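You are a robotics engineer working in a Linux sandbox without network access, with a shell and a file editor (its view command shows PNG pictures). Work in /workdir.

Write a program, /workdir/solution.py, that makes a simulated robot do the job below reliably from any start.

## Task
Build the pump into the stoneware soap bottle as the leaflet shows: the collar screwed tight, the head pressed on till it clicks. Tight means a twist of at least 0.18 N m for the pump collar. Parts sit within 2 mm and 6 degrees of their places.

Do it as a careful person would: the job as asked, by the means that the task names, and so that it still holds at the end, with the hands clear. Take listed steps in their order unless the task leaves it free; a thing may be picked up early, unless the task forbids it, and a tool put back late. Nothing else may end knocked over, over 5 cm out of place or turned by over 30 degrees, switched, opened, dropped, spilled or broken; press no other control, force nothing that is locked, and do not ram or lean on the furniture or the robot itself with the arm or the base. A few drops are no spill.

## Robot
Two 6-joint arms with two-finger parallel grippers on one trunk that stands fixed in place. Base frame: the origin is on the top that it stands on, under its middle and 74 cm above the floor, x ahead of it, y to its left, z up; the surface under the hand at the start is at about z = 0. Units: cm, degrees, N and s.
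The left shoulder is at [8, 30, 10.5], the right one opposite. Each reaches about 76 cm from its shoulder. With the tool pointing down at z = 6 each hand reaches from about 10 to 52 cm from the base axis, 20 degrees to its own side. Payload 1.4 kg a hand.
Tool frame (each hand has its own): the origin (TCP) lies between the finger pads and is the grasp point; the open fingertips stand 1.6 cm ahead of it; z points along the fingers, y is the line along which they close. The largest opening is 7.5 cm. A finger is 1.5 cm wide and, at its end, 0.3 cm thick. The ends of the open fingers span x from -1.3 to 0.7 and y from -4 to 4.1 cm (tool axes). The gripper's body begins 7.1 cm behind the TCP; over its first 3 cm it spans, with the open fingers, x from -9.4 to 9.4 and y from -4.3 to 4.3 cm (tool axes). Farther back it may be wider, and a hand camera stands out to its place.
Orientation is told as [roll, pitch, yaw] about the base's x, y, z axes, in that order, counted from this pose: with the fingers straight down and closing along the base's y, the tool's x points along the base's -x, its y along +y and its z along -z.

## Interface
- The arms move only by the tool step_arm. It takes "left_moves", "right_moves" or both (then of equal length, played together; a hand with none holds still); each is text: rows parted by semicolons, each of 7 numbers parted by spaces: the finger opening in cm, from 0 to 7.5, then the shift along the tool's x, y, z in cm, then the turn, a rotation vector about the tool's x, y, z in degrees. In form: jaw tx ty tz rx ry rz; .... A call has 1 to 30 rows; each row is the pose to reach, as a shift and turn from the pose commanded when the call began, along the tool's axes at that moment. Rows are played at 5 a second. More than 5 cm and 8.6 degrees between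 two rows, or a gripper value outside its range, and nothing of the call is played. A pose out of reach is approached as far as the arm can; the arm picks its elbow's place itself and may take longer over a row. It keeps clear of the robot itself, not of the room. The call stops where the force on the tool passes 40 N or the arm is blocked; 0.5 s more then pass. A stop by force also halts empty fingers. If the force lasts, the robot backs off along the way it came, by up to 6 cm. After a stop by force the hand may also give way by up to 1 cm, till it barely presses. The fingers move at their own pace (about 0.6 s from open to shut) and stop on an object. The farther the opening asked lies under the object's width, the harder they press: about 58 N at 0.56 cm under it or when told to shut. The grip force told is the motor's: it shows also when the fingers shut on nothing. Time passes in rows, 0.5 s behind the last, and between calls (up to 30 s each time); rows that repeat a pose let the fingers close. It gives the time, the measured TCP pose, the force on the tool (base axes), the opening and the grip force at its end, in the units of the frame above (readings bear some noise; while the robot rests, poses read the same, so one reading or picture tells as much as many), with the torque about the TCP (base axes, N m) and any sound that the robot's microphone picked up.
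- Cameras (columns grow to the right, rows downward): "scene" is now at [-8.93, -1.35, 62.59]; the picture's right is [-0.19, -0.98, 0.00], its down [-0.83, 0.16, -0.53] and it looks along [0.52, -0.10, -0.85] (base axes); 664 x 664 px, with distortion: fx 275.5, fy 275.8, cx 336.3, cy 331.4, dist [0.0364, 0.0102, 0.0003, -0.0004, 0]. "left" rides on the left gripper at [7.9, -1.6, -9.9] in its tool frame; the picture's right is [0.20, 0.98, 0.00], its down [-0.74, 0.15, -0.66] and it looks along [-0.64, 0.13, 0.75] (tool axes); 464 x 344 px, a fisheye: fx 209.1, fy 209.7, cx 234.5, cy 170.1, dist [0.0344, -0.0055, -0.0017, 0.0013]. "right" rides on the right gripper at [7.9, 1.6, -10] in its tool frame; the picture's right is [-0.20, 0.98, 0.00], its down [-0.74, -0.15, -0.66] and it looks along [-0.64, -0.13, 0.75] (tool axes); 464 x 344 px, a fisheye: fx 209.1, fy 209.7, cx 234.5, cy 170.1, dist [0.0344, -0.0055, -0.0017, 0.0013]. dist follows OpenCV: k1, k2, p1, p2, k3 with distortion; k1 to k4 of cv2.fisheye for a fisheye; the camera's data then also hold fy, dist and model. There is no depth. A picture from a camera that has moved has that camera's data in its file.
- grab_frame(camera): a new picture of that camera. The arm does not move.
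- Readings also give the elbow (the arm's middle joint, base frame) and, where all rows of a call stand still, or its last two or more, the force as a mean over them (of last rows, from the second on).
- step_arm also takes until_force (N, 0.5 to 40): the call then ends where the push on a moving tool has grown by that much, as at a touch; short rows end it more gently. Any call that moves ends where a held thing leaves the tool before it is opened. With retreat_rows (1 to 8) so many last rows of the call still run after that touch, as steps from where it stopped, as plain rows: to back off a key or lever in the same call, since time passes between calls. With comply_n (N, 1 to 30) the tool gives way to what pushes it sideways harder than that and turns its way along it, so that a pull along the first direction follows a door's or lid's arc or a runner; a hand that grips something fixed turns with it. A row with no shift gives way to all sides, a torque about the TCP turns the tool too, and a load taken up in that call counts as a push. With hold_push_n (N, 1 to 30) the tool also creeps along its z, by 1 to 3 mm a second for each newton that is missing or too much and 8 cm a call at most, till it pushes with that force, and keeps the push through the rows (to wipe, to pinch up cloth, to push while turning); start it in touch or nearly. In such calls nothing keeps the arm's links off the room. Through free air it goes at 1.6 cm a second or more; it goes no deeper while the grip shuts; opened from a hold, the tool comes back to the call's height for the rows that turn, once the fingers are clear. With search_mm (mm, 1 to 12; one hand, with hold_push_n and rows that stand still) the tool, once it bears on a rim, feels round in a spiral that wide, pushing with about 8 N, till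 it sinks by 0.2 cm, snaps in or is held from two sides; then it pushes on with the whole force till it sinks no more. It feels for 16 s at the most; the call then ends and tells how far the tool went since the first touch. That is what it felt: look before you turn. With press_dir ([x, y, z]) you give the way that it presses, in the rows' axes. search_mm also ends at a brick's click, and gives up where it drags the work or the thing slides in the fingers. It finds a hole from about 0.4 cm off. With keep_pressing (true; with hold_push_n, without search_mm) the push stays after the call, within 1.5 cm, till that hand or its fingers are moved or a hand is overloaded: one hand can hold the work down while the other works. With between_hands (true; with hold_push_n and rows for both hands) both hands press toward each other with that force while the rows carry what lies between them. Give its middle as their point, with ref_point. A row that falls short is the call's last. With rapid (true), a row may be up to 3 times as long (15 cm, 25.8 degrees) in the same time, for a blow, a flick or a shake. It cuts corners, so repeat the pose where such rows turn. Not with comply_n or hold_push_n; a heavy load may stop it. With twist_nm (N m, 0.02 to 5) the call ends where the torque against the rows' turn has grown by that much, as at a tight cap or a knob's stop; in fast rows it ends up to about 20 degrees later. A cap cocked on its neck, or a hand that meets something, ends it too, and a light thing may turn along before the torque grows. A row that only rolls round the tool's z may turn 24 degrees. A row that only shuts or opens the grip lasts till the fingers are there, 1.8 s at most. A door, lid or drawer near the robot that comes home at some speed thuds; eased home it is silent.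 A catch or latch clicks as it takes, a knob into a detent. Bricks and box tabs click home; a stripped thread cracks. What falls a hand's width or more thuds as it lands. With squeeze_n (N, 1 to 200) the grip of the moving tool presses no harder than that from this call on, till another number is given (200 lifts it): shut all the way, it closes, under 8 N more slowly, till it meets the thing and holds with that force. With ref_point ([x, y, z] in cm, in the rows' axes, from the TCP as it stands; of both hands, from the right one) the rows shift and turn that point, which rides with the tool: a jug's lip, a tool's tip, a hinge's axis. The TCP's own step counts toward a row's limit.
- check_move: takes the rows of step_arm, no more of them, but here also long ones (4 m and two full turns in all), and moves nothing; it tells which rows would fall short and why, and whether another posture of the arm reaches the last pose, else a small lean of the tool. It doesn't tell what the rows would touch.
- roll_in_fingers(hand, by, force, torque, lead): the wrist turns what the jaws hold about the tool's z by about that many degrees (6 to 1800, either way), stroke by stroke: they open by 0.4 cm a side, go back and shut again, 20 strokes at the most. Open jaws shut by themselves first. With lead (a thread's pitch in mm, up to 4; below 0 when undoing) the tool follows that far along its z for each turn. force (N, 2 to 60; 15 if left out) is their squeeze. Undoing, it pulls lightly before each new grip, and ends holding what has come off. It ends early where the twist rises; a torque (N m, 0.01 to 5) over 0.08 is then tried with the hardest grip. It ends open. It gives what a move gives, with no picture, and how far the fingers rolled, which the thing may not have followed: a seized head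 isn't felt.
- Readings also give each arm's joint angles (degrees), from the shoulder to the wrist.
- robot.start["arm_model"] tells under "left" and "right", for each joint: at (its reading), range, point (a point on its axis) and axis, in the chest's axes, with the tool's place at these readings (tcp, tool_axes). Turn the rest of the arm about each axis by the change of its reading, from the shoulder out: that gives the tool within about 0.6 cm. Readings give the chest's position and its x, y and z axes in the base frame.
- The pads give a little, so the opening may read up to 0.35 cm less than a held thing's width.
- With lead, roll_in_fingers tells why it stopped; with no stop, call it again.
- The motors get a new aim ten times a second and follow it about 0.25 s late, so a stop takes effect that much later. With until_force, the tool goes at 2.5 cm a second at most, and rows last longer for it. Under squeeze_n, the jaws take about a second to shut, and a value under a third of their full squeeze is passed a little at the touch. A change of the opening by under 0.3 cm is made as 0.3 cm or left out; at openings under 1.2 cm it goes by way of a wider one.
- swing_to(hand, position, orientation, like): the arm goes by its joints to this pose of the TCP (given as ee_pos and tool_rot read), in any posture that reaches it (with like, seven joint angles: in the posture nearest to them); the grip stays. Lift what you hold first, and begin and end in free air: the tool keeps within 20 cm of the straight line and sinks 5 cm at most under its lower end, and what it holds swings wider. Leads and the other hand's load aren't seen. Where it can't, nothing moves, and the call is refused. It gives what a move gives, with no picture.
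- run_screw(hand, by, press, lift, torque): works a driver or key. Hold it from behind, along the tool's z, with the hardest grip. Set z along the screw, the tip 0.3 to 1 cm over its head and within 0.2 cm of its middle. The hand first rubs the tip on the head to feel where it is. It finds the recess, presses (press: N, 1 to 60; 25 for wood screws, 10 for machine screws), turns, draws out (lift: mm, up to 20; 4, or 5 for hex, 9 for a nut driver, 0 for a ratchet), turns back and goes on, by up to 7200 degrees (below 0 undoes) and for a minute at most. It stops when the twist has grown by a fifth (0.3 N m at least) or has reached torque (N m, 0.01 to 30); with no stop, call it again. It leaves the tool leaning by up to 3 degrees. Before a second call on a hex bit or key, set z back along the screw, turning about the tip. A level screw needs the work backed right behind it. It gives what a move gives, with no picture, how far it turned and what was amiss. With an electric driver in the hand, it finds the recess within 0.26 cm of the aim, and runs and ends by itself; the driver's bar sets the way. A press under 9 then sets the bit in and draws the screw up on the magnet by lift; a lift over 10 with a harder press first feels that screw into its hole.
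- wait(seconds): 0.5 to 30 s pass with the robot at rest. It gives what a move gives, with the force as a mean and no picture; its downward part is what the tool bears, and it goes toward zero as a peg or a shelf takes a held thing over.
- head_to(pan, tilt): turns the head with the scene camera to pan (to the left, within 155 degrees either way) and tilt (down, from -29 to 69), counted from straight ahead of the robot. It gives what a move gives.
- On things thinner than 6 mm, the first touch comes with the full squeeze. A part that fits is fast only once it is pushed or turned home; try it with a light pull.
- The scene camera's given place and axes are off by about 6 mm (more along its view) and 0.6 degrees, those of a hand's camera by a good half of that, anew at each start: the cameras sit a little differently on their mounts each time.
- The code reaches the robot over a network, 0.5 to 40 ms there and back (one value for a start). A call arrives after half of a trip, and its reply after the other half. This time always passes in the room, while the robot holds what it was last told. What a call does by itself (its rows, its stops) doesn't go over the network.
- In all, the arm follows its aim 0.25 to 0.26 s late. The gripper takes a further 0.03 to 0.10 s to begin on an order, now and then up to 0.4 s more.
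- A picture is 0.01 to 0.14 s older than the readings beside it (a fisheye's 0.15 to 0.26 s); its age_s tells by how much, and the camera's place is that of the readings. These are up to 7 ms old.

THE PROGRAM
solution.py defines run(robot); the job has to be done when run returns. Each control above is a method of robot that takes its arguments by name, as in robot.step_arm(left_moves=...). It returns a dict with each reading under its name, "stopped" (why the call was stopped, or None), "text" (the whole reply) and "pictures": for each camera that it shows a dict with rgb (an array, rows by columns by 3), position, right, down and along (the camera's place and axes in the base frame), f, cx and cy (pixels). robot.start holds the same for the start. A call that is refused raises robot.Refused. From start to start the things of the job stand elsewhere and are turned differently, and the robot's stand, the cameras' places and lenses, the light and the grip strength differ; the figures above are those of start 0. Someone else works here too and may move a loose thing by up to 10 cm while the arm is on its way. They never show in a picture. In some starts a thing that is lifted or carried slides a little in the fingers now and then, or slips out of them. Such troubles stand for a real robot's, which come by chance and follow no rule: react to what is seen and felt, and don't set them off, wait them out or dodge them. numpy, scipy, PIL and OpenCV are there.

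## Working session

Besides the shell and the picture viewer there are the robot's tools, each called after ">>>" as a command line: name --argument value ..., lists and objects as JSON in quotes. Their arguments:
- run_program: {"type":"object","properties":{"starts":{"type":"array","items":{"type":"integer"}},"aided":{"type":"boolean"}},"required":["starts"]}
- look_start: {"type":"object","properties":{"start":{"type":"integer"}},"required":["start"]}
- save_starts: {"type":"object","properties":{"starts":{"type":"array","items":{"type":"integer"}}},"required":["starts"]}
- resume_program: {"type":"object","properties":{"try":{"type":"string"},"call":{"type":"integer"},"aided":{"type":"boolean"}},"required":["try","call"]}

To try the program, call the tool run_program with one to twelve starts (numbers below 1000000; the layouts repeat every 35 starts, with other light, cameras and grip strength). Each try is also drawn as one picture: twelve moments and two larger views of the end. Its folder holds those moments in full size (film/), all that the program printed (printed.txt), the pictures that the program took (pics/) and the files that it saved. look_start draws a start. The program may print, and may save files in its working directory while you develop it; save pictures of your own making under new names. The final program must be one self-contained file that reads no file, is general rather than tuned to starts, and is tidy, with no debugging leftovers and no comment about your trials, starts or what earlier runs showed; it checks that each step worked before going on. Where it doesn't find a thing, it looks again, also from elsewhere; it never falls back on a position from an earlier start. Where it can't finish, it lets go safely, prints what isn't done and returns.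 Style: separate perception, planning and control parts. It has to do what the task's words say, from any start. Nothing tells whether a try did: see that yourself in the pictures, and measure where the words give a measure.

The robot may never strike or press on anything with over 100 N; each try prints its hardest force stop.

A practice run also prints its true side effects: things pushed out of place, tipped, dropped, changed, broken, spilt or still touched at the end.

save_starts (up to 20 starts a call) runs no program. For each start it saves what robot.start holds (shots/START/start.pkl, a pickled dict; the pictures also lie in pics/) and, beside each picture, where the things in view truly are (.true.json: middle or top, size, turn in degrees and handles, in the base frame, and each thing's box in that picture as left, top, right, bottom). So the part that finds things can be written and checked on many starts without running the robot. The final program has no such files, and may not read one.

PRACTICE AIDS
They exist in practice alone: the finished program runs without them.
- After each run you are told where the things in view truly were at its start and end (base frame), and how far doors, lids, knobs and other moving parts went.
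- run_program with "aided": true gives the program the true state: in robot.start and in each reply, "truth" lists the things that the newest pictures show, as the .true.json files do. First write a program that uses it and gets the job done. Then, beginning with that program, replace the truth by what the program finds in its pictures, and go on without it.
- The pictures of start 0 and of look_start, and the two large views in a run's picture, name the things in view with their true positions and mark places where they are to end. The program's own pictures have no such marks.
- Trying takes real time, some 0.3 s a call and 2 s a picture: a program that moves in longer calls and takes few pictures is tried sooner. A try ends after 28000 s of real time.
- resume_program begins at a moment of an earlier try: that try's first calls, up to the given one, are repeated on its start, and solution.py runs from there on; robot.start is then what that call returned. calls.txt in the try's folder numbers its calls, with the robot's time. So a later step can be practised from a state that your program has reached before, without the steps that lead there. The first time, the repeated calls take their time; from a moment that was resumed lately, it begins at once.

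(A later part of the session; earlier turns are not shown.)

```bash
cd /workdir; ls; ls runs | tail -8; wc -l src/*.py dev/*.py; cat runs/014_start8/log.txt | head -150
```

```text
__pycache__
dev
pics
runs
shots
solution.py
src
start0
tmp
013_start2
013_start21
013_start3
013_start33
014_start12
014_start31
014_start33
014_start8
   172 src/10_geometry.py
   194 src/20_shapes.py
   185 src/30_vision.py
    87 src/31_kinds.py
   107 src/32_calibration.py
    72 src/34_eyes.py
   135 src/40_planning.py
    36 src/42_survey.py
   111 src/44_grasps.py
   168 src/50_control.py
   158 src/60_work.py
    34 dev/aided.py
    78 dev/core.py
    22 dev/e2.py
    25 dev/e3.py
    18 dev/e4.py
    25 dev/e5.py
    23 dev/e6.py
    72 dev/harness.py
    48 dev/kin.py
    49 dev/loc.py
    15 dev/mont.py
    45 dev/s1.py
    18 dev/s2.py
    35 dev/shape.py
    24 dev/truth.py
    53 dev/vis.py
    97 dev/xlib.py
  2106 total
[30 67s] CHECKPOINT surveyed 30
[31 67s] WAY gasket left 0.1666666666714188 14.999999999999998
[33 74s]   measured #0 pics [15] | gasket 0.71/105 tilt 0.5 err [-0.08  0.08 -0.04]
[36 78s]   measured #1 pics [16] | gasket 0.87/109 tilt 1.1 err [-0.09  0.05 -0.05]
[39 82s] before grip gasket pad off [ 0.01 -0.05  0.03] gap 4.21 q [-60.   5.  27.  50.  13. -58.] lag [-0.17  0.46  0.31  0.87  0.36  0.24]
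[40 85s] gripped gasket pad off [-0.01  0.   -0.01] gap 2.83 q [-60.   5.  27.  50.  13. -58.] lag [-0.21  0.43  0.24  0.84  0.4   0.24]
[41 87s] lifted gasket pad off [-0.07  0.23  2.94] gap 2.83 q [-60.   4.  22.  57.  13. -58.] lag [ 0.16 -1.09 -1.18  0.77  0.24  0.48]
[42 87s] CHECKPOINT taken gasket 42
[44 95s]   measured #2 pics [18] | bottle 0.88/233 tilt 0.2 err [ 0.01 -0.07 -0.  ]
[48 101s]   measured #3 pics [19, 20] | gasket 0.63/171 tilt 4.4 err [ 0.02  0.04 -0.08] | bottle 0.91/372 tilt 0.2 err [0.04 0.02 0.03]
[48 101s] gate gasket off [ 0.02 -0.19 -0.85] turn [ 1.24 -3.99  0.01] gap 2.83 TRUE gasket origin [ 0.   -0.2  10.77] tilt 3 yaw -135.0 (call 48) bottle [34.4, -3.1, 6.4] tilt 0 yaw -141.0
[55 107s]   measured #4 pics [21, 22] | gasket 0.84/171 tilt 1.4 err [-0.    0.01 -0.11] | bottle 0.92/425 tilt 0.4 err [ 0.05  0.03 -0.01]
[55 107s] gate gasket off [-0.02 -0.11  0.26] turn [-1.26  1.07 -0.01] gap 2.83 TRUE gasket origin [ 0.   -0.1  11.86] tilt 4 yaw -135.0 (call 55) bottle [34.4, -3.1, 6.4] tilt 0 yaw -141.0
[58 109s]   measured #5 pics [23, 24] | gasket 0.89/170 tilt 2.0 err [ 0.    0.03 -0.03] | bottle 0.90/427 tilt 0.4 err [ 0.07  0.02 -0.02]
[58 109s] gate gasket off [-0.03  0.01  0.05] turn [-0.54  2.3  -0.  ] gap 2.83 TRUE gasket origin [ 0.    0.   11.57] tilt 4 yaw -135.0 (call 58) bottle [34.4, -3.1, 6.4] tilt 0 yaw -141.0
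[62 111s]   measured #6 pics [25, 26] | gasket 0.90/164 tilt 1.3 err [ 0.   -0.06 -0.06] | bottle 0.92/421 tilt 0.4 err [ 0.04  0.01 -0.  ]
[62 111s] gate gasket off [-0.09 -0.07  0.01] turn [1.09 1.09 0.01] gap 2.83 TRUE gasket origin [-0.1   0.   11.57] tilt 3 yaw -135.0 (call 62) bottle [34.4, -3.1, 6.4] tilt 0 yaw -141.0
[65 113s]   measured #7 pics [27, 28] | gasket 0.80/170 tilt 0.7 err [-0.03  0.   -0.06] | bottle 0.89/349 tilt 0.3 err [0.04 0.04 0.03]
[65 113s] gate gasket off [-0.14  0.06 -0.35] turn [ 0.44 -0.28  0.  ] gap 2.83 TRUE gasket origin [-0.1   0.1  10.46] tilt 0 yaw -135.0 (call 65) bottle [34.4, -3.1, 6.4] tilt 0 yaw -141.0
[72 119s]   measured #8 pics [29, 30] | gasket 0.72/173 tilt 1.5 err [-0.05  0.06 -0.06] | bottle 0.88/391 tilt 0.3 err [0.04 0.02 0.03]
[72 119s] gate gasket off [-0.05 -0.06  0.06] turn [-0.52 -1.09 -0.  ] gap 2.83 TRUE gasket origin [ 0.   -0.1  10.86] tilt 1 yaw -135.0 (call 72) bottle [34.4, -3.1, 6.4] tilt 0 yaw -141.0
[75 120s]   measured #9 pics [31, 32] | gasket 0.73/166 tilt 1.8 err [ 0.01 -0.   -0.05] | bottle 0.89/391 tilt 0.4 err [0.03 0.01 0.02]
[75 120s] gate gasket off [ 0.02 -0.01  0.07] turn [-0.81 -1.25 -0.01] gap 2.83 TRUE gasket origin [ 0.    0.   10.86] tilt 1 yaw -136.0 (call 75) bottle [34.4, -3.1, 6.4] tilt 0 yaw -141.0
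[75 120s] CHECKPOINT brought gasket 75
[79 125s] DONE TRUE gasket origin [ 0.    0.   10.46] tilt 0 yaw -136.0 (call 79) bottle [34.4, -3.1, 6.4] tilt 0 yaw -141.0 || TRUE gasket origin [ 0.    0.   10.46] tilt 0 yaw -136.0 (call 79) bottle [34.4, -3.1, 6.4] tilt 0 yaw -141.0
[79 125s] CHECKPOINT done gasket 79
[80 125s] WAY barrel left 0.46570041129661005 59.99999999999999
[82 130s]   measured #10 pics [36] | barrel 0.98/160 tilt 83.7 err [-0.01  0.06  0.05]
[86 139s]   measured #11 pics [37] | barrel 0.96/184 tilt 83.6 err [0.03 0.06 0.06]
[90 144s] before grip barrel pad off [-0.03  0.06  0.06] gap 4.24 q [-62.  16.  24.  59.  22.  68.] lag [ 0.15  0.5   0.41 -0.84  0.26 -0.26]
[91 148s] gripped barrel pad off [ 0.02 -0.04  0.01] gap 2.81 q [-62.  16.  24.  59.  22.  69.] lag [ 0.15  0.49  0.37 -0.55  0.28 -0.34]
[92 149s] lifted barrel pad off [0.02 0.11 4.44] gap 2.81 q [-62.  13.  17.  69.  22.  68.] lag [ 0.26 -1.06 -0.81  0.53  0.32  0.41]
[93 149s] CHECKPOINT taken barrel 93
[96 163s]   measured #12 pics [39] | bottle 0.79/170 tilt 0.4 err [-0.08  0.03  0.04]
[100 169s]   measured #13 pics [40, 41] | barrel 0.43/485 tilt 4.2 err [0.18 0.35 0.25] | bottle 0.71/196 tilt 0.6 err [-0.18  0.11  0.05]
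[100 169s] gate barrel off [ 0.07  0.22 -0.38] turn [4.24 0.32 0.05] gap 2.81 TRUE barrel origin [-0.4  -0.4  11.41] tilt 0 yaw -16.0 (call 100) bottle [34.4, -3.1, 6.4] tilt 0 yaw -141.0
[107 175s]   measured #14 pics [42, 43] | barrel 0.49/497 tilt 2.4 err [0.13 0.36 0.36] | bottle 0.80/180 tilt 0.8 err [-0.16  0.11  0.02]
[107 175s] gate barrel off [-0.07 -0.06  0.26] turn [2.52 1.34 0.03] gap 2.81 TRUE barrel origin [-0.4  -0.5  11.91] tilt 3 yaw -17.0 (call 107) bottle [34.4, -3.1, 6.4] tilt 0 yaw -141.0
[114 181s]   measured #15 pics [44, 45] | barrel 0.51/491 tilt 2.9 err [0.2  0.35 0.4 ] | bottle 0.77/193 tilt 0.9 err [-0.17  0.12  0.01]
[114 181s] gate barrel off [-0.06  0.07 -0.21] turn [3.16 1.14 0.04] gap 2.81 TRUE barrel origin [-0.5  -0.4  11.41] tilt 2 yaw -17.0 (call 114) bottle [34.4, -3.1, 6.4] tilt 0 yaw -141.0
[121 187s]   measured #16 pics [46, 47] | barrel 0.50/495 tilt 1.7 err [0.22 0.33 0.39] | bottle 0.76/184 tilt 0.9 err [-0.15  0.1   0.01]
[121 187s] gate barrel off [-0.18  0.03  0.1 ] turn [1.89 1.4  0.02] gap 2.81 TRUE barrel origin [-0.6  -0.3  11.71] tilt 4 yaw -18.0 (call 121) bottle [34.4, -3.1, 6.4] tilt 0 yaw -141.0
[125 190s]   measured #17 pics [48, 49] | barrel 0.50/491 tilt 1.1 err [0.21 0.29 0.41] | bottle 0.76/187 tilt 0.9 err [-0.15  0.11  0.01]
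[125 190s] gate barrel off [-0.04 -0.06  0.11] turn [1.47 0.91 0.02] gap 2.81 TRUE barrel origin [-0.5  -0.3  11.71] tilt 4 yaw -18.0 (call 125) bottle [34.4, -3.1, 6.4] tilt 0 yaw -141.0
[128 194s]   measured #18 pics [50, 51] | barrel 0.37/448 tilt 8.0 err [-0.13 -0.96  0.08] | bottle 0.67/188 tilt 1.0 err [-0.17  0.15  0.03]
[128 194s] gate barrel off [-0.75 -2.15  4.56] turn [-7.31 -1.33 -0.11] gap 2.78 TRUE barrel origin [-0.9  -1.   10.51] tilt 6 yaw -20.0 (call 128) bottle [34.4, -3.1, 6.4] tilt 0 yaw -141.0
[134 199s]   measured #19 pics [52, 53] | barrel 0.43/291 tilt 2.3 err [ 0.22  0.18 -0.17] | bottle 0.69/254 tilt 0.8 err [-0.04  0.12  0.06]
[134 199s] gate barrel off [-0.38 -0.09 -0.02] turn [-1.17 -1.   -0.  ] gap 2.81 TRUE barrel origin [-0.7  -0.1   6.21] tilt 5 yaw -21.0 (call 134) bottle [34.4, -3.1, 6.4] tilt 0 yaw -141.0
[138 201s]   measured #20 pics [54, 55] | barrel 0.44/293 tilt 1.6 err [ 0.2   0.19 -0.18] | bottle 0.68/266 tilt 0.4 err [0.03 0.   0.09]
[138 201s] gate barrel off [-0.31 -0.05  0.03] turn [-1.03 -0.55 -0.  ] gap 2.81 TRUE barrel origin [-0.5  -0.2   6.31] tilt 5 yaw -20.0 (call 138) bottle [34.4, -3.1, 6.4] tilt 0 yaw -141.0
[145 207s]   measured #21 pics [56, 57] | barrel 0.39/291 tilt 0.9 err [ 0.15  0.12 -0.18] | bottle 0.71/265 tilt 0.3 err [0.01 0.04 0.11]
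[145 207s] gate barrel off [-0.35 -0.04 -0.09] turn [ 0.    0.96 -0.  ] gap 2.81 TRUE barrel origin [-0.5  -0.1   6.21] tilt 5 yaw -19.0 (call 145) bottle [34.4, -3.1, 6.4] tilt 0 yaw -141.0
[149 210s]   measured #22 pics [58, 59] | barrel 0.47/299 tilt 2.2 err [ 0.09  0.11 -0.13] | bottle 0.70/266 tilt 0.2 err [0.03 0.07 0.13]
[149 210s] gate barrel off [-0.14 -0.07 -0.06] turn [-1.63  1.17 -0.  ] gap 2.81 TRUE barrel origin [-0.2  -0.1   6.21] tilt 5 yaw -19.0 (call 149) bottle [34.4, -3.1, 6.4] tilt 0 yaw -141.0
[156 216s]   measured #23 pics [60, 61] | barrel 0.55/292 tilt 3.8 err [ 0.08  0.09 -0.18] | bottle 0.71/266 tilt 0.1 err [0.03 0.06 0.13]
[156 216s] gate barrel off [-0.06 -0.06 -0.01] turn [-3.25  1.68  0.01] gap 2.81 TRUE barrel origin [-0.1  -0.1   6.31] tilt 5 yaw -19.0 (call 156) bottle [34.4, -3.1, 6.4] tilt 0 yaw -141.0
[163 222s]   measured #24 pics [62, 63] | barrel 0.56/289 tilt 1.8 err [ 0.08  0.1  -0.08] | bottle 0.72/266 tilt 0.2 err [0.03 0.09 0.15]
[163 222s] gate barrel off [-0.07 -0.19 -0.12] turn [-1.72 -0.23  0.01] gap 2.81 TRUE barrel origin [-0.1 -0.2  6.1] tilt 2 yaw -19.0 (call 163) bottle [34.4, -3.1, 6.4] tilt 0 yaw -141.0
[167 224s]   measured #25 pics [64, 65] | barrel 0.70/297 tilt 1.7 err [0.04 0.05 0.01] | bottle 0.73/263 tilt 0.3 err [0.   0.06 0.1 ]
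[167 224s] gate barrel off [-0.1  -0.01  0.22] turn [-1.67  0.24  0.01] gap 2.81 TRUE barrel origin [-0.1   0.    6.31] tilt 2 yaw -18.0 (call 167) bottle [34.4, -3.1, 6.4] tilt 0 yaw -141.0
[169 227s] gate failed barrel off [-0.1  -0.01  0.22] turn [-1.13 -0.25 -0.24] gap 2.81 TRUE barrel origin [-0.1 -0.1  6.1] tilt 1 yaw -19.0 (call 169) bottle [34.4, -3.1, 6.4] tilt 0 yaw -141.0
[169 227s] CHECKPOINT brought barrel 169
[172 229s]   measured #26 pics [66, 67] | barrel 0.36/209 tilt 5.9 err [ 0.88 -0.01 -0.66] | bottle 0.30/279 tilt 0.4 err [ 0.18  0.45 -0.22]
[172 229s] down [ 0.63 -1.55  4.09] [-0.32  2.25  1.55  2.08  3.05  0.84] TRUE barrel origin [-0.4  -0.6   4.51] tilt 13 yaw -21.0 (call 172) bottle [34.3, -3.7, 6.7] tilt 6 yaw -142.0
[178 233s]   measured #27 pics [70, 71] | bottle 0.80/257 tilt 0.3 err [-0.02 -0.    0.06] | barrel 0.72/201 tilt 0.7 err [ 0.02 -0.02 -0.  ]
[178 233s] DONE TRUE barrel origin [0. 0. 1.] tilt 0 yaw -13.0 (call 178) bottle [34.5, -3.1, 6.4] tilt 0 yaw -143.0 || TRUE gasket origin [ 0.    0.1  10.46] tilt 0 yaw -132.0 (call 178) bottle [34.5, -3.1, 6.4] tilt 0 yaw -143.0
[178 233s] CHECKPOINT done barrel 178
[179 233s] WAY ball right 0.1666666666714188 14.999999999999998
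[186 250s] before grip ball pad off [-0.04 -0.02 -0.05] gap 2.48 q [ 52.  -5.  38.  49. -11.  51.] lag [-0.58  0.67  0.37 -0.73  0.38 -0.17]
[187 254s] gripped ball pad off [ 0.02 -0.09 -0.04] gap 1.11 q [ 51.  -5.  38.  49. -10.  51.] lag [-0.3   0.65  0.39 -0.77  0.28 -0.11]
[188 255s] lifted ball pad off [-0.09 -0.24  2.96] gap 1.11 q [ 51.  -7.  32.  57. -10.  50.] lag [-0.47 -1.05 -1.02  0.65  0.43 -0.64]
[189 255s] CHECKPOINT taken ball 189
[192 267s]   measured #28 pics [75] | bottle 0.89/175 tilt 0.3 err [ 0.05 -0.02  0.05] | barrel 0.74/92 tilt 0.7 err [ 0.05 -0.04  0.01]
[196 273s]   measured #29 pics [76, 77] | bottle 0.88/297 tilt 0.3 err [ 0.05 -0.04  0.06] | barrel 0.80/149 tilt 0.6 err [ 0.06 -0.09 -0.02]
[196 273s] gate ball off [-0.16  0.06 -0.36] turn [-0.53  0.47  0.  ] gap 1.11 TRUE ball origin [-0.1  0.2 12.9] tilt 1 yaw -44.0 (call 196) bottle [34.5, -3.1, 6.4] tilt 0 yaw -143.0
[202 278s]   measured #30 pics [78, 79] | bottle 0.89/289 tilt 0.3 err [ 0.04 -0.04  0.06] | barrel 0.80/155 tilt 0.6 err [ 0.04 -0.07 -0.01]
[202 278s] gate ball off [-0.14  0.03 -0.08] turn [-0.37 -0.04  0.  ] gap 1.11 TRUE ball origin [-0.1  0.1 13.3] tilt 0 yaw -45.0 (call 202) bottle [34.5, -3.1, 6.4] tilt 0 yaw -143.0
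[205 279s]   measured #31 pics [80, 81] | bottle 0.90/294 tilt 0.2 err [ 0.03 -0.03  0.07] | barrel 0.85/128 tilt 0.6 err [ 0.05 -0.08 -0.  ]
[205 279s] gate ball off [-0.15  0.06  0.  ] turn [-0.32  0.38  0.  ] gap 1.11 TRUE ball origin [-0.1  0.1 12.4] tilt 1 yaw -44.0 (call 205) bottle [34.5, -3.1, 6.4] tilt 0 yaw -143.0
[210 283s]   measured #32 pics [82, 83] | bottle 0.89/295 tilt 0.2 err [ 0.01 -0.02  0.07] | barrel 0.85/129 tilt 0.7 err [ 0.02 -0.06  0.  ]
[210 283s] gate ball off [-0.11  0.04 -0.02] turn [-0.44  0.18  0.  ] gap 1.11 TRUE ball origin [ 0.   0.1 12.4] tilt 1 yaw -44.0 (call 210) bottle [34.5, -3.1, 6.4] tilt 0 yaw -143.0
[210 283s] CHECKPOINT brought ball 210
[214 287s] DONE TRUE ball origin [0.  0.  7.6] tilt 6 yaw -22.0 (call 213) bottle [34.5, -3.1, 6.4] tilt 0 yaw -143.0 || TRUE gasket origin [ 0.    0.   10.46] tilt 0 yaw -133.0 (call 214) bottle [34.5, -3.1, 6.4] tilt 0 yaw -143.0
[214 287s] CHECKPOINT done ball 214
[215 287s] WAY spring left 0.2500000000030741 22.500000000000004
[218 299s]   measured #33 pics [87] | spring 0.83/57 tilt 0.4 err [-0.1  -0.01 -0.01]
[221 304s]   measured #34 pics [88] | spring 0.56/56 tilt 0.8 err [-0.12  0.1   0.  ]
[223 306s] before grip spring pad off [ 0.07 -0.06 -0.01] gap 2.7 q [-33. -21.  53.  38.  11. -31.] lag [ 0.37  0.81  0.37 -0.54 -0.36  0.31]
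[224 309s] gripped spring pad off [ 0.13 -0.1  -0.07] gap 1.46 q [-33. -21.  53.  38.  11. -31.] lag [ 0.34  0.46  0.43 -0.36 -0.34  0.4 ]
[225 311s] lifted spring pad off [0.01 0.01 3.06] gap 1.46 q [-33. -24.  48.  46.  11. -31.] lag [ 0.31 -0.27 -1.49  1.06 -0.5   0.67]
[226 311s] CHECKPOINT taken spring 226
[229 320s]   measured #35 pics [90] | bottle 0.92/210 tilt 0.1 err [-0.17 -0.12  0.08] | barrel 0.62/109 tilt 0.6 err [-0.12 -0.18  0.  ]
[234 331s]   measured #36 pics [91, 92] | spring 0.61/98 tilt 2.1 err [-0.    0.2   0.16] | bottle 0.92/250 tilt 0.3 err [-0.05 -0.05  0.08] | barrel 0.78/183 tilt 0.8 err [-0.02 -0.12  0.  ]
[234 331s] gate spring off [-0.22 -0.1  -0.32] turn [-2.   -0.54  0.01] gap 1.46 TRUE spring origin [-0.2 -0.3 12.4] tilt 2 yaw -122.0 (call 234) bottle [34.5, -3.1, 6.4] tilt 0 yaw -143.0
[241 337s]   measured #37 pics [93, 94] | spring 0.63/106 tilt 2.0 err [-0.05  0.09  0.04] | bottle 0.93/251 tilt 0.3 err [-0.03 -0.01  0.07] | barrel 0.74/184 tilt 0.9 err [ 0.   -0.09 -0.  ]
[241 337s] gate spring off [-0.07 -0.13  0.08] turn [-1.64 -1.29  0.01] gap 1.46 TRUE spring origin [ 0.  -0.2 12.9] tilt 2 yaw -122.0 (call 241) bottle [34.5, -3.1, 6.4] tilt 0 yaw -143.0
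[248 343s]   measured #38 pics [95, 96] | spring 0.57/106 tilt 1.9 err [-0.02  0.04  0.06] | bottle 0.93/254 tilt 0.3 err [-0.04 -0.    0.07] | barrel 0.79/184 tilt 1.0 err [ 0.01 -0.08 -0.01]
[248 343s] gate spring off [-0.04 -0.09  0.1 ] turn [-1.41 -1.47  0.01] gap 1.46 TRUE spring origin [ 0.  -0.1 12.9] tilt 2 yaw -121.0 (call 248) bottle [34.5, -3.1, 6.4] tilt 0 yaw -143.0
[253 347s]   measured #39 pics [97, 98] | spring 0.66/106 tilt 1.8 err [-0.03  0.08  0.08] | bottle 0.93/255 tilt 0.3 err [-0.03  0.    0.06] | barrel 0.71/184 tilt 0.9 err [ 0.   -0.08 -0.01]
[253 347s] gate spring off [-0.05  0.05 -0.08] turn [-1.04 -1.71  0.01] gap 1.46 TRUE spring origin [ 0.   0.  12.7] tilt 2 yaw -122.0 (call 253) bottle [34.5, -3.1, 6.4] tilt 0 yaw -143.0
[256 348s]   measured #40 pics [99, 100] | spring 0.66/103 tilt 0.1 err [-0.01  0.05  0.03] | bottle 0.92/261 tilt 0.3 err [-0.04 -0.    0.06] | barrel 0.76/184 tilt 0.9 err [ 0.02 -0.08 -0.02]
[256 348s] gate spring off [-0.05  0.05  0.38] turn [ 0.07 -0.36  0.  ] gap 1.46 TRUE spring origin [ 0.   0.  12.4] tilt 4 yaw -122.0 (call 256) bottle [34.5, -3.1, 6.4] tilt 0 yaw -143.0
[263 354s]   measured #41 pics [101, 102] | spring 0.57/104 tilt 0.3 err [-0.03  0.08  0.12] | bottle 0.91/260 tilt 0.3 err [-0.04 -0.02  0.05] | barrel 0.75/184 tilt 0.8 err [-0.01 -0.09 -0.02]
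[263 354s] gate spring off [-0.05  0.11  0.07] turn [ 0.41 -0.45 -0.  ] gap 1.46 TRUE spring origin [ 0.  0. 12.] tilt 4 yaw -122.0 (call 263) bottle [34.5, -3.1, 6.4] tilt 0 yaw -143.0
[270 360s]   measured #42 pics [103, 104] | spring 0.61/106 tilt 0.1 err [-0.06  0.14  0.06] | bottle 0.90/261 tilt 0.3 err [-0.03 -0.02  0.05] | barrel 0.74/184 tilt 0.7 err [ 0.02 -0.09 -0.01]
[270 360s] gate spring off [-0.09 -0.04  0.1 ] turn [ 0.21 -0.34 -0.  ] gap 1.46 TRUE spring origin [ 0.  -0.2 12.1] tilt 4 yaw -121.0 (call 270) bottle [34.5, -3.1, 6.4] tilt 0 yaw -143.0
[277 366s]   measured #43 pics [105, 106] | spring 0.54/104 tilt 0.2 err [0.04 0.17 0.14] | bottle 0.92/262 tilt 0.4 err [-0.04  0.02  0.05] | barrel 0.79/184 tilt 0.7 err [ 0.02 -0.06  0.  ]
[277 366s] gate spring off [-0.08 -0.04  0.09] turn [ 0.29 -0.5  -0.  ] gap 1.46 TRUE spring origin [-0.1 -0.2 12. ] tilt 4 yaw -121.0 (call 277) bottle [34.5, -3.1, 6.4] tilt 0 yaw -143.0
[284 372s]   measured #44 pics [107, 108] | spring 0.61/105 tilt 0.5 err [-0.07  0.07  0.15] | bottle 0.92/262 tilt 0.4 err [-0.03  0.    0.06] | barrel 0.77/183 tilt 0.6 err [ 0.03 -0.06 -0.  ]
[284 372s] gate spring off [-0.09 -0.02  0.09] turn [ 0.42 -0.81 -0.  ] gap 1.46 TRUE spring origin [ 0.  -0.1 12. ] tilt 4 yaw -121.0 (call 284) bottle [34.5, -3.1, 6.4] tilt 0 yaw -143.0
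[291 378s]   measured #45 pics [109, 110] | spring 0.58/105 tilt 0.7 err [-0.07  0.09  0.14] | bottle 0.91/262 tilt 0.4 err [-0.03  0.    0.06] | barrel 0.76/183 tilt 0.6 err [ 0.03 -0.06  0.  ]
[291 378s] gate spring off [-0.08 -0.    0.08] turn [ 0.49 -0.99 -0.  ] gap 1.46 TRUE spring origin [ 0.  -0.1 12. ] tilt 4 yaw -121.0 (call 291) bottle [34.5, -3.1, 6.4] tilt 0 yaw -143.0
[298 384s]   measured #46 pics [111, 112] | spring 0.57/105 tilt 0.9 err [0.03 0.16 0.14] | bottle 0.91/263 tilt 0.4 err [-0.01  0.03  0.06] | barrel 0.78/184 tilt 0.6 err [ 0.05 -0.03  0.01]
[298 384s] gate spring off [-0.09 -0.06  0.08] turn [ 0.36 -1.26  0.  ] gap 1.46 TRUE spring origin [-0.1 -0.2 12. ] tilt 4 yaw -122.0 (call 298) bottle [34.5, -3.1, 6.4] tilt 0 yaw -143.0
[302 387s]   measured #47 pics [113, 114] | spring 0.51/103 tilt 1.3 err [-0.05  0.09  0.13] | bottle 0.93/264 tilt 0.4 err [-0.05  0.01  0.06] | barrel 0.80/184 tilt 0.5 err [ 0.02 -0.04  0.01]
[302 387s] gate spring off [-0.03 -0.    0.06] turn [ 0.67 -1.49  0.  ] gap 1.46 TRUE spring origin [ 0.  -0.1 12. ] tilt 4 yaw -122.0 (call 302) bottle [34.5, -3.1, 6.4] tilt 0 yaw -143.0
[307 393s] gate failed spring off [-0.03 -0.    0.06] turn [ 0.36 -1.17  0.2 ] gap 1.46 TRUE spring origin [-0.1 -0.2 12. ] tilt 4 yaw -122.0 (call 307) bottle [34.5, -3.1, 6.4] tilt 0 yaw -143.0
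[307 393s] CHECKPOINT brought spring 307
[310 395s]   measured #48 pics [115, 116] | spring 0.64/52 tilt 0.8 err [-0.03  0.03 -0.47] | bottle 0.92/256 tilt 0.4 err [-0.03  0.03  0.08] | barrel 0.77/181 tilt 0.5 err [ 0.05 -0.02  0.01]
[310 395s] down [ 0.02 -0.09 11.15] [ 0.29 -0.43  1.02 -0.93 -0.43  0.82] TRUE spring origin [ 0.  -0.1 11.7] tilt 6 yaw -129.0 (call 310) bottle [34.5, -3.1, 6.4] tilt 0 yaw -143.0
[314 399s] DONE TRUE spring origin [0.  0.  8.3] tilt 0 yaw -111.0 (call 314) bottle [34.5, -3.1, 6.4] tilt 0 yaw -143.0 || TRUE gasket origin [ 0.    0.   10.46] tilt 0 yaw -133.0 (call 314) bottle [34.5, -3.1, 6.4] tilt 0 yaw -143.0
[314 399s] CHECKPOINT done spring 314
[315 399s] WAY piston left 0.2500000000030741 22.500000000000004
[315 399s] Traceback (most recent call last):
  File "solution.py", line 1564, in run
    arm = W.take(step, w); W.eyes.look('scene'); Dev.from_truth(Dev.pictures); checkpoint('taken ' + step.name)
  File "solution.py", line 1332, in take
    self.examine(arm, thing)
    ~~~~~~~~~~~~^^^^^^^^^^^^
  File "solution.py", line 1325, in examine
    self.travel(arm, min(spots, key=lambda spot: sweep(spot[0] - arm.angles))[0])
    ~~~~~~~~~~~^^^^^^^^^^^^^^^^^^^^^^^^^^^^^^^^^^^^^^^^^^^^^^^^^^^^^^^^^^^^^^^^^^
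  File "solution.py", line 1293, in travel
    raise Trouble(f"the {arm.hand} arm finds no way")
<run_path>.Trouble: the left arm finds no way

[315 399s] real 517 s cpu 54 s, 315 calls, 120 pictures
```

```bash
cd /workdir; cat src/60_work.py; cat dev/s2.py dev/aided.py dev/harness.py dev/truth.py
```

```text
def note(*words):
    pass


class Worker:
    """Moves the arms about, looks at things, takes parts and puts them in."""

    def __init__(self, link, eyes):
        self.link, self.arms, self.eyes, self.room = link, link.arms, eyes, eyes.room
        self.things = self.room.things
        self.planner = Planner(self.room, self.arms)
        self.grasps = Grasps(self.planner)

    def travel(self, arm, goal):
        other = self.arms[OTHER[arm.hand]]
        for _ in range(3):
            if not arm.counted:
                arm.recount()
            route = self.planner.route(arm.hand, goal) if self.planner.clearance(arm.hand, goal) > 0.3 else None
            if route is None and np.abs(other.angles - self.planner.rest(other.hand)).max() > 5:
                self.park(other)
            elif route and arm.follow(route, pace=3.5, hold=2):
                return
        raise Trouble(f"the {arm.hand} arm finds no way")

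    def park(self, arm):
        route = self.planner.route(arm.hand, self.planner.rest(arm.hand))
        if route:
            arm.follow(route, pace=3.5)

    def make_room(self, hand, tools, gap):
        """Parks the other arm if it is near any of these poses."""
        other = self.arms[OTHER[hand]]
        figures = [self.arms[hand].figure(self.planner.joints(hand, tool, -9), gap) for tool in tools]
        if min(spheres_apart(figure.spheres, other.standing.spheres) for figure in figures) < 6:
            self.park(other)

    def measure(self, things, hands, doubts, reaches=(6, 4, 3, 2, 2)):
        pictures = [self.eyes.look(hand) for hand in hands]
        for thing, doubt in zip(things, doubts):
            thing.cov = doubt
        fit(things, pictures, reaches, self.room.obstacles(things))
        for arm in self.arms.values():
            if arm.held in things:
                arm.grasp = inverse(arm.tool) @ arm.held.pose
        note("measured", things, pictures)
        return pictures

    def examine(self, arm, thing):
        """A close look at a loose part from above."""
        middle = apply(thing.pose, thing.kind.middle)
        spots = self.planner.lookouts(arm.hand, middle, (12, 17), (45, 80), 2.0, 12, avoid=())
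        spots = [spot for spot in spots if not any(other.hides(spot[1], middle[None]).any()
                                                   for other in self.room.obstacles([thing]))]
        if spots:
            self.travel(arm, min(spots, key=lambda spot: sweep(spot[0] - arm.angles))[0])
            if thing.kind is not BALL:
                self.measure([thing], [arm.hand], [spread([0.15, 0.15, 0.04], 1.5)])

    def take(self, step, way):
        arm, thing = self.arms[way.hand], self.things[step.name]
        self.make_room(way.hand, [thing.pose @ way.hold], way.opening)
        self.examine(arm, thing)
        arm.fingers(way.opening, 200)
        self.travel(arm, self.planner.joints(arm.hand, shifted(thing.pose @ way.hold, UP * way.rise), 0))
        if thing.kind is BALL:
            self.eyes.look(arm.hand)
        else:
            self.measure([thing], [arm.hand], [thing.cov + spread(0.04, 0.3)], (4, 3, 2))
        tool = thing.pose @ way.hold
        arm.line(shifted(tool, UP * 0.35))
        arm.settle(tool, PAD, np.array([0.1, 0.1, 0.09]))
        note("before grip", step, arm, tool)
        arm.fingers(0, step.squeeze, 8)
        note("gripped", step, arm, tool)
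        grasp = inverse(arm.tool) @ thing.pose
        grasp[1, 3] -= apply(grasp, UP * step.height)[1]
        arm.held, arm.grasp = thing, grasp
        arm.line(shifted(arm.tool, UP * (way.rise + 1)))
        note("lifted", step, arm, tool)
        if abs(arm.gap - step.width) > 0.6:
            raise Trouble(f"the {step.name} is not in the fingers")
        return arm

    def goal(self, arm, step, height, spin=None):
        """The tool's pose that has the held part in line with its guide, at this height."""
        guide, foot = self.things[step.guide], self.things["bottle"].position
        mouth = apply(guide.pose, UP * guide.kind.shell[:, 2].max())
        axis = self.things["bottle"].axis
        turn = rot_between(arm.held.axis, axis) @ arm.held.pose[:3, :3] if spin is None else rot_z(spin)
        return pose(mouth + axis * (height - (mouth - foot) @ axis), turn) @ inverse(arm.grasp)

    def post(self, arm, step, spin):
        """Sends the other hand to where its camera sees the part go in from the side."""
        other = self.arms[OTHER[arm.hand]]
        heights = step.gates[0][0] + 2, step.gates[-1][0], step.release
        figures = [arm.figure(self.planner.joints(arm.hand, self.goal(arm, step, z, spin), -9)) for z in heights]
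        guide = self.things[step.guide]
        mouth = apply(guide.pose, UP * guide.kind.shell[:, 2].max())
        ring = mouth + np.array([rot_z(turn)[:, 0] * 0.9 + UP * z for turn in range(0, 360, 45) for z in (0, 0.5)])
        own = unit(((figures[1].tool @ arm.calibration.mount)[:3, 3] - mouth)[:2])

        def worth(spot):
            q, eye = spot
            seen = ~figures[1].hides(eye, ring) & ~other.figure(q).hides(eye, ring)
            across = abs(np.cross([*own, 0], unit((eye - mouth) * [1, 1, 0]))[2])
            return (0.2 + across) * seen.mean() ** 2 / np.linalg.norm(eye - mouth)

        spots = self.planner.lookouts(other.hand, mouth, (8.5, 14), (15, 40), 2.2, 30, 3000, figures)
        if not spots:
            raise Trouble("there is no place to watch from")
        self.travel(other, max(spots, key=worth)[0])
        return other

    def sight(self, arm, step, first=False):
        """Measures the held part against what is built, with both cameras."""
        mates = [self.things[name] for name in dict.fromkeys(("bottle", step.guide))]
        doubts = [spread([0.15, 0.15, 0.05], [0.3, 0.3, 0])] + [spread([0.1, 0.1, 0.06], 0.4)] * (len(mates) - 1)
        if arm.held.kind is BALL:
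            return self.measure(mates, SIDE, doubts, (5, 3, 2, 2))
        held = spread(0.2, 2.5) if first else spread(0.1, 0.8)
        return self.measure([arm.held, *mates], SIDE, [held, *doubts], (7, 5, 3, 2, 2) if first else (4, 3, 2, 2))

    def line_up(self, arm, step, gate, first):
        height, centre, tolerance = gate
        point = apply(arm.grasp, UP * centre)
        within = np.array([tolerance, tolerance, max(0.08, tolerance)])
        for attempt in range(8):
            self.sight(arm, step, first and not attempt)
            goal, point = self.goal(arm, step, height), apply(arm.grasp, UP * centre)
            off = apply(arm.tool, point) - apply(goal, point)
            note("gate", step, arm, goal, off)
            if np.linalg.norm(off / within) < 1 and np.linalg.norm(difference(goal, arm.tool)[3:]) < 2:
                return
            arm.settle(goal, point, 0.8 * within, 5)
        note("gate failed", step, arm, goal, off)

    def bring(self, arm, step):
        strain, spin = self.grasps.fitting(arm.hand, step, inverse(arm.grasp))
        if strain == np.inf:
            raise Trouble(f"the {step.name} is held too awkwardly")
        other = self.post(arm, step, spin)
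        mates = [self.things[name] for name in dict.fromkeys(("bottle", step.guide))]
        self.measure(mates, [other.hand], [spread([0.2, 0.2, 0.04], [0.2, 0.2, 0])] * len(mates))
        self.travel(arm, self.planner.joints(arm.hand, self.goal(arm, step, step.gates[0][0] + 1.5, spin), 0))
        for gate in step.gates:
            arm.line(self.goal(arm, step, gate[0] + 0.15))
            self.line_up(arm, step, gate, gate is step.gates[0])

    def let_go(self, arm, step):
        thing, arm.held = arm.held, None
        arm.fingers(step.width + 1, rows=4)
        arm.line(shifted(arm.tool, UP * 3))
        bottle = self.things["bottle"]
        thing.pose = pose(apply(bottle.pose, UP * step.seat), rot_between(thing.axis, bottle.axis) @ thing.pose[:3, :3])
        self.room.built.append(step.name)
def run(robot):
  try:
    W = aided_start(robot); checkpoint('surveyed')
    for step in STEPS[:5]:
        Dev.tag = step.name; W.eyes.look('scene'); Dev.from_truth(Dev.pictures)
        ways = W.grasps.ways(step, W.things[step.name])
        if not ways: log('no way', step.name); break
        w = ways[0]; log('WAY', step.name, w.hand, w.cost, np.degrees(np.arctan2(-w.hold[2, 0], -w.hold[2, 2])))
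        arm = W.take(step, w); W.eyes.look('scene'); Dev.from_truth(Dev.pictures); checkpoint('taken ' + step.name)
        W.bring(arm, step); checkpoint('brought ' + step.name)
        if step.release < step.gates[-1][0]:
            arm.line(W.goal(arm, step, step.release), pace=0.5); W.sight(arm, step); log('down', arm.held.position - W.things['bottle'].position, arm.lag, rel(step.name))
        W.let_go(arm, step)
        for h in SIDE: W.eyes.look(h)
        if step.name == 'barrel': W.measure([W.things['bottle'], W.things['barrel']], SIDE, [spread(.15, .3), spread(.1, 1)])
        log('DONE', rel(step.name), '||', rel('gasket')); checkpoint('done ' + step.name)
  except Exception: log(traceback.format_exc()); print('failed')
  finally: dump()
def aided_start(robot, views=4):
    for t in robot.start.get('truth', []): Dev.truth[t['name']] = t
    link = Link(robot); eyes = Eyes(link); arms = link.arms
    scene = Picture(robot.start['pictures']['scene']); scene.screens = [a.standing for a in arms.values()]
    room = eyes.room = Room(eyes.find_board(scene)); W = Dev.worker = Worker(link, eyes)
    def from_truth(pictures, force=False):
        for n in KINDS:
            if NAMES[n] in Dev.truth and not any(a.held and a.held.kind.name == n for a in arms.values()) and (n == 'bottle' or n not in room.built):
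                old = room.things.get(n)
                if force or old is None or np.linalg.norm(apply(old.pose, old.kind.middle) - true_centre(room, n)) > 1.3:
                    new = truth_thing(n, Dev.truth[NAMES[n]], to_world(room), pictures)
                    if old is not None and not force: log('MOVED', n, old.position, new.position)
                    if old is None: room.things[n] = new
                    else:
                        if n == 'bottle':
                            for m in room.built[1:]: room.things[m].pose = shifted(room.things[m].pose, new.position - old.position)
                        old.pose, old.cov = new.pose, new.cov
    Dev.from_truth = from_truth
    from_truth([])
    Dev.tag = 'start'
    for h in SIDE: eyes.learn_fingers(eyes.develop(h, robot.start['pictures'][h]))
    for h, a in arms.items(): a.recount(); W.park(a)
    Dev.tag = 'rest'
    for h, a in arms.items():
        eyes.learn_fingers(eyes.look(h)); a.fingers(1.4); eyes.learn_fingers(eyes.look(h))
    for h, a in arms.items():
        Dev.tag = 'survey'
        for q in survey_postures(W.planner, h, views):
            try: W.travel(a, q); eyes.look(h); from_truth([])
            except Trouble as e: log(e)
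        W.park(a)
    from_truth(Dev.pictures, True)
    room.things['ball'].pose = pose(apply(room.board.pose, BALL_SEAT)); room.things['gasket'].pose = pose(apply(room.board.pose, GASKET_SEAT))
    return W


import pickle, time, traceback, os, io
np.set_printoptions(precision=2, suppress=True, linewidth=220)
NAMES = {'bottle': 'stoneware bottle', 'gasket': 'neck gasket', 'barrel': 'pump barrel', 'ball': 'valve ball', 'spring': 'pump spring',
         'piston': 'pump piston', 'collar': 'pump collar', 'head': 'pump head'}
KINDS = {k.name: k for k in (BOTTLE, GASKET, BARREL, BALL, SPRING, PISTON, COLLAR, HEAD)}
class Dev:
    truth = {}; shots = []; calls = 0; tag = None; t0 = time.time(); time = 0; worker = None; pictures = []; trace = []; fits = []; reply = None
_log = open('log.txt', 'w')
def log(*a): print('[%d %.0fs]' % (Dev.calls, Dev.time), *a, file=_log, flush=True)
_call = Link.call
def call(self, name, **kw):
    r = _call(self, name, **kw)
    if r is None: log('REFUSED', name, {k: v for k, v in kw.items() if 'moves' not in k}); return r
    Dev.calls += 1; Dev.time = r.get('time_s', Dev.time); Dev.reply = r
    for t in r.get('truth', []): Dev.truth[t['name']] = dict(t, call=Dev.calls)
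    odd = [l for l in r['text'].split('\n') if l and not l.startswith(('time_s', 'left', 'right', 'chest', 'head pan')) or 'reach' in l]
    if name != 'grab_frame':
        if r['stopped'] or odd: log('NOTE', name, r['stopped'], odd)
        Dev.trace.append((Dev.calls, name, {h: (a.command, a.reading, a.force, a.moment, a.gap) for h, a in self.arms.items()}))
    return r
Link.call = call
_develop = Eyes.develop
def develop(self, camera, data):
    p = _develop(self, camera, data)
    p.index = len(Dev.shots); Dev.pictures = Dev.pictures[-30:] + [p]
    Dev.shots.append(dict(camera=camera, data={k: v for k, v in data.items() if k != 'rgb'}, png=cv2.imencode('.png', data['rgb'][..., ::-1])[1], pose=p.pose, cov=p.cov, tag=Dev.tag, call=Dev.calls,
        arms={h: dict(base=a.calibration.base, angles=a.angles, gap=a.gap, reading=a.reading, lag=a.lag, mount=a.calibration.mount, held=a.held and a.held.kind.name, grasp=a.grasp) for h, a in self.arms.items()},
        truth=dict(Dev.truth), board=self.room.board.pose, things={n: t.pose for n, t in self.room.things.items()}, built=list(self.room.built), support=self.room.board.support * self.room.board.points))
    return p
Eyes.develop = develop
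def dump():
    pickle.dump(Dev.shots, open('shots.pkl', 'wb')); pickle.dump(dict(trace=Dev.trace, fits=Dev.fits), open('trace.pkl', 'wb'))
    log('real %.0f s cpu %.0f s, %d calls, %d pictures' % (time.time() - Dev.t0, time.process_time(), Dev.calls, len(Dev.shots)))
def to_world(room):
    B = Dev.truth['blue work board']
    return room.board.pose @ inverse(pose([*B['centre'][:2], 0], rot_z(B['yaw'] + 90)))
def true_centre(room, name): return apply(to_world(room), Dev.truth[NAMES[name]]['centre'])
def rel(name):
    """true centre of a part relative to the bottle's foot"""
    if NAMES[name] not in Dev.truth: return ''
    T, B = Dev.truth[NAMES[name]], Dev.truth[NAMES['bottle']]
    return 'TRUE %s origin %s tilt %s yaw %s (call %d) bottle %s tilt %s yaw %s' % (name, np.array(T['centre']) - B['centre'] + [0, 0, 5.2 - KINDS[name].middle[2]], T['tilt'], T['yaw'], T.get('call', 0), B['centre'], B['tilt'], B['yaw'])
def note(what, *a):
    W = Dev.worker
    if what == 'measured':
        things, pictures = a
        Dev.fits.append(dict(things=[(t.kind.name, t.pose, t.cov) for t in things], pictures=[(p.index, p.pose) for p in pictures]))
        log('  measured #%d pics' % (len(Dev.fits) - 1), [p.index for p in pictures], *['| %s %.2f/%d tilt %.1f err %s' % (t.kind.name, t.support, t.points, angle_between(t.axis, UP),
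            apply(t.pose, t.kind.middle) - true_centre(W.room, t.kind.name) if NAMES.get(t.kind.name) in Dev.truth else '') for t in things])
    elif what in ('before grip', 'gripped', 'lifted'):
        step, arm, tool = a
        log(what, step.name, 'pad off', apply(arm.tool, PAD) - apply(tool, PAD), 'gap', arm.gap, 'q', arm.angles.round(0), 'lag', arm.lag)
    elif what.startswith('gate'):
        step, arm, goal, off = a
        log(what, step.name, 'off', off, 'turn', difference(arm.tool, goal)[3:], 'gap', arm.gap, rel(step.name))
    else: log(what, *a)
class _P(pickle.Pickler):
    def persistent_id(s, o):
        if o is Dev.worker.link.robot: return 'robot'
        if isinstance(o, Kind) and o.name in KINDS: return 'kind:' + o.name
        if isinstance(o, type) or callable(o) and hasattr(o, '__code__'):
            if globals().get(o.__name__) is o: return 'global:' + o.__name__
def checkpoint(name):
    f = io.BytesIO(); _P(f).dump((Dev.worker, Dev.truth, Dev.calls, Dev.time)); open('state_%d.pkl' % Dev.calls, 'wb').write(f.getvalue()); log('CHECKPOINT', name, Dev.calls)
def restore(robot, path):
    class U(pickle.Unpickler):
        def persistent_load(s, i): return robot if i == 'robot' else KINDS[i[5:]] if i.startswith('kind:') else globals()[i[7:]]
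    Dev.worker, Dev.truth, Dev.calls, Dev.time = U(open(path, 'rb')).load()
    log('restored', Dev.time, robot.start.get('time_s'))
    return Dev.worker
def truth_thing(name, T, W, pictures, others=()):
    """A Thing from the practice truth; ambiguous turns are settled by the pictures."""
    K = KINDS[name]; c = apply(W, T['centre']); mid = K.middle
    if T['tilt'] < 3 and name != 'head': return Thing(K, pose(c - mid), spread(.15, 1))
    cands = []
    if name == 'head':
        for az in (range(0, 360, 30) if 3 < T['tilt'] < 177 else [0]):
            Rm = rot(rot_z(az)[:, 0] * T['tilt'])
            for sp in range(0, 360, 30 if T['tilt'] > 20 else 90):
                R = Rm @ rot_z(T['yaw'] + sp) if T['tilt'] < 177 else rot_z(T['yaw'] + sp) @ Rm
                if T['tilt'] <= 20 or abs(wrap(4 * (heading(R[:, 0]) - T['yaw']))) < 60: cands.append(W[:3, :3] @ R)
    else:
        cands = [W[:3, :3] @ rot_z(T['yaw'] + az) @ rot_y(T['tilt']) for az in range(0, 360, 90 if T['tilt'] > 70 else 30)]
    P = sorted([p for p in pictures if p.sees(c[None]).all()], key=lambda p: np.linalg.norm(p.eye - c))[:3]
    best = None
    for R in cands:
        at = pose(c - R @ mid, R)
        lowest = apply(at, K.shell)[:, 2].min()
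        if name == 'head' and lowest < -.35: continue
        t = Thing(K, at, spread(.2, 5))
        if not P: return t
        fit([t], [copy.copy(p) for p in P], (5, 3, 2), others)
        if best is None or t.support > best.support: best = t
    return best
```

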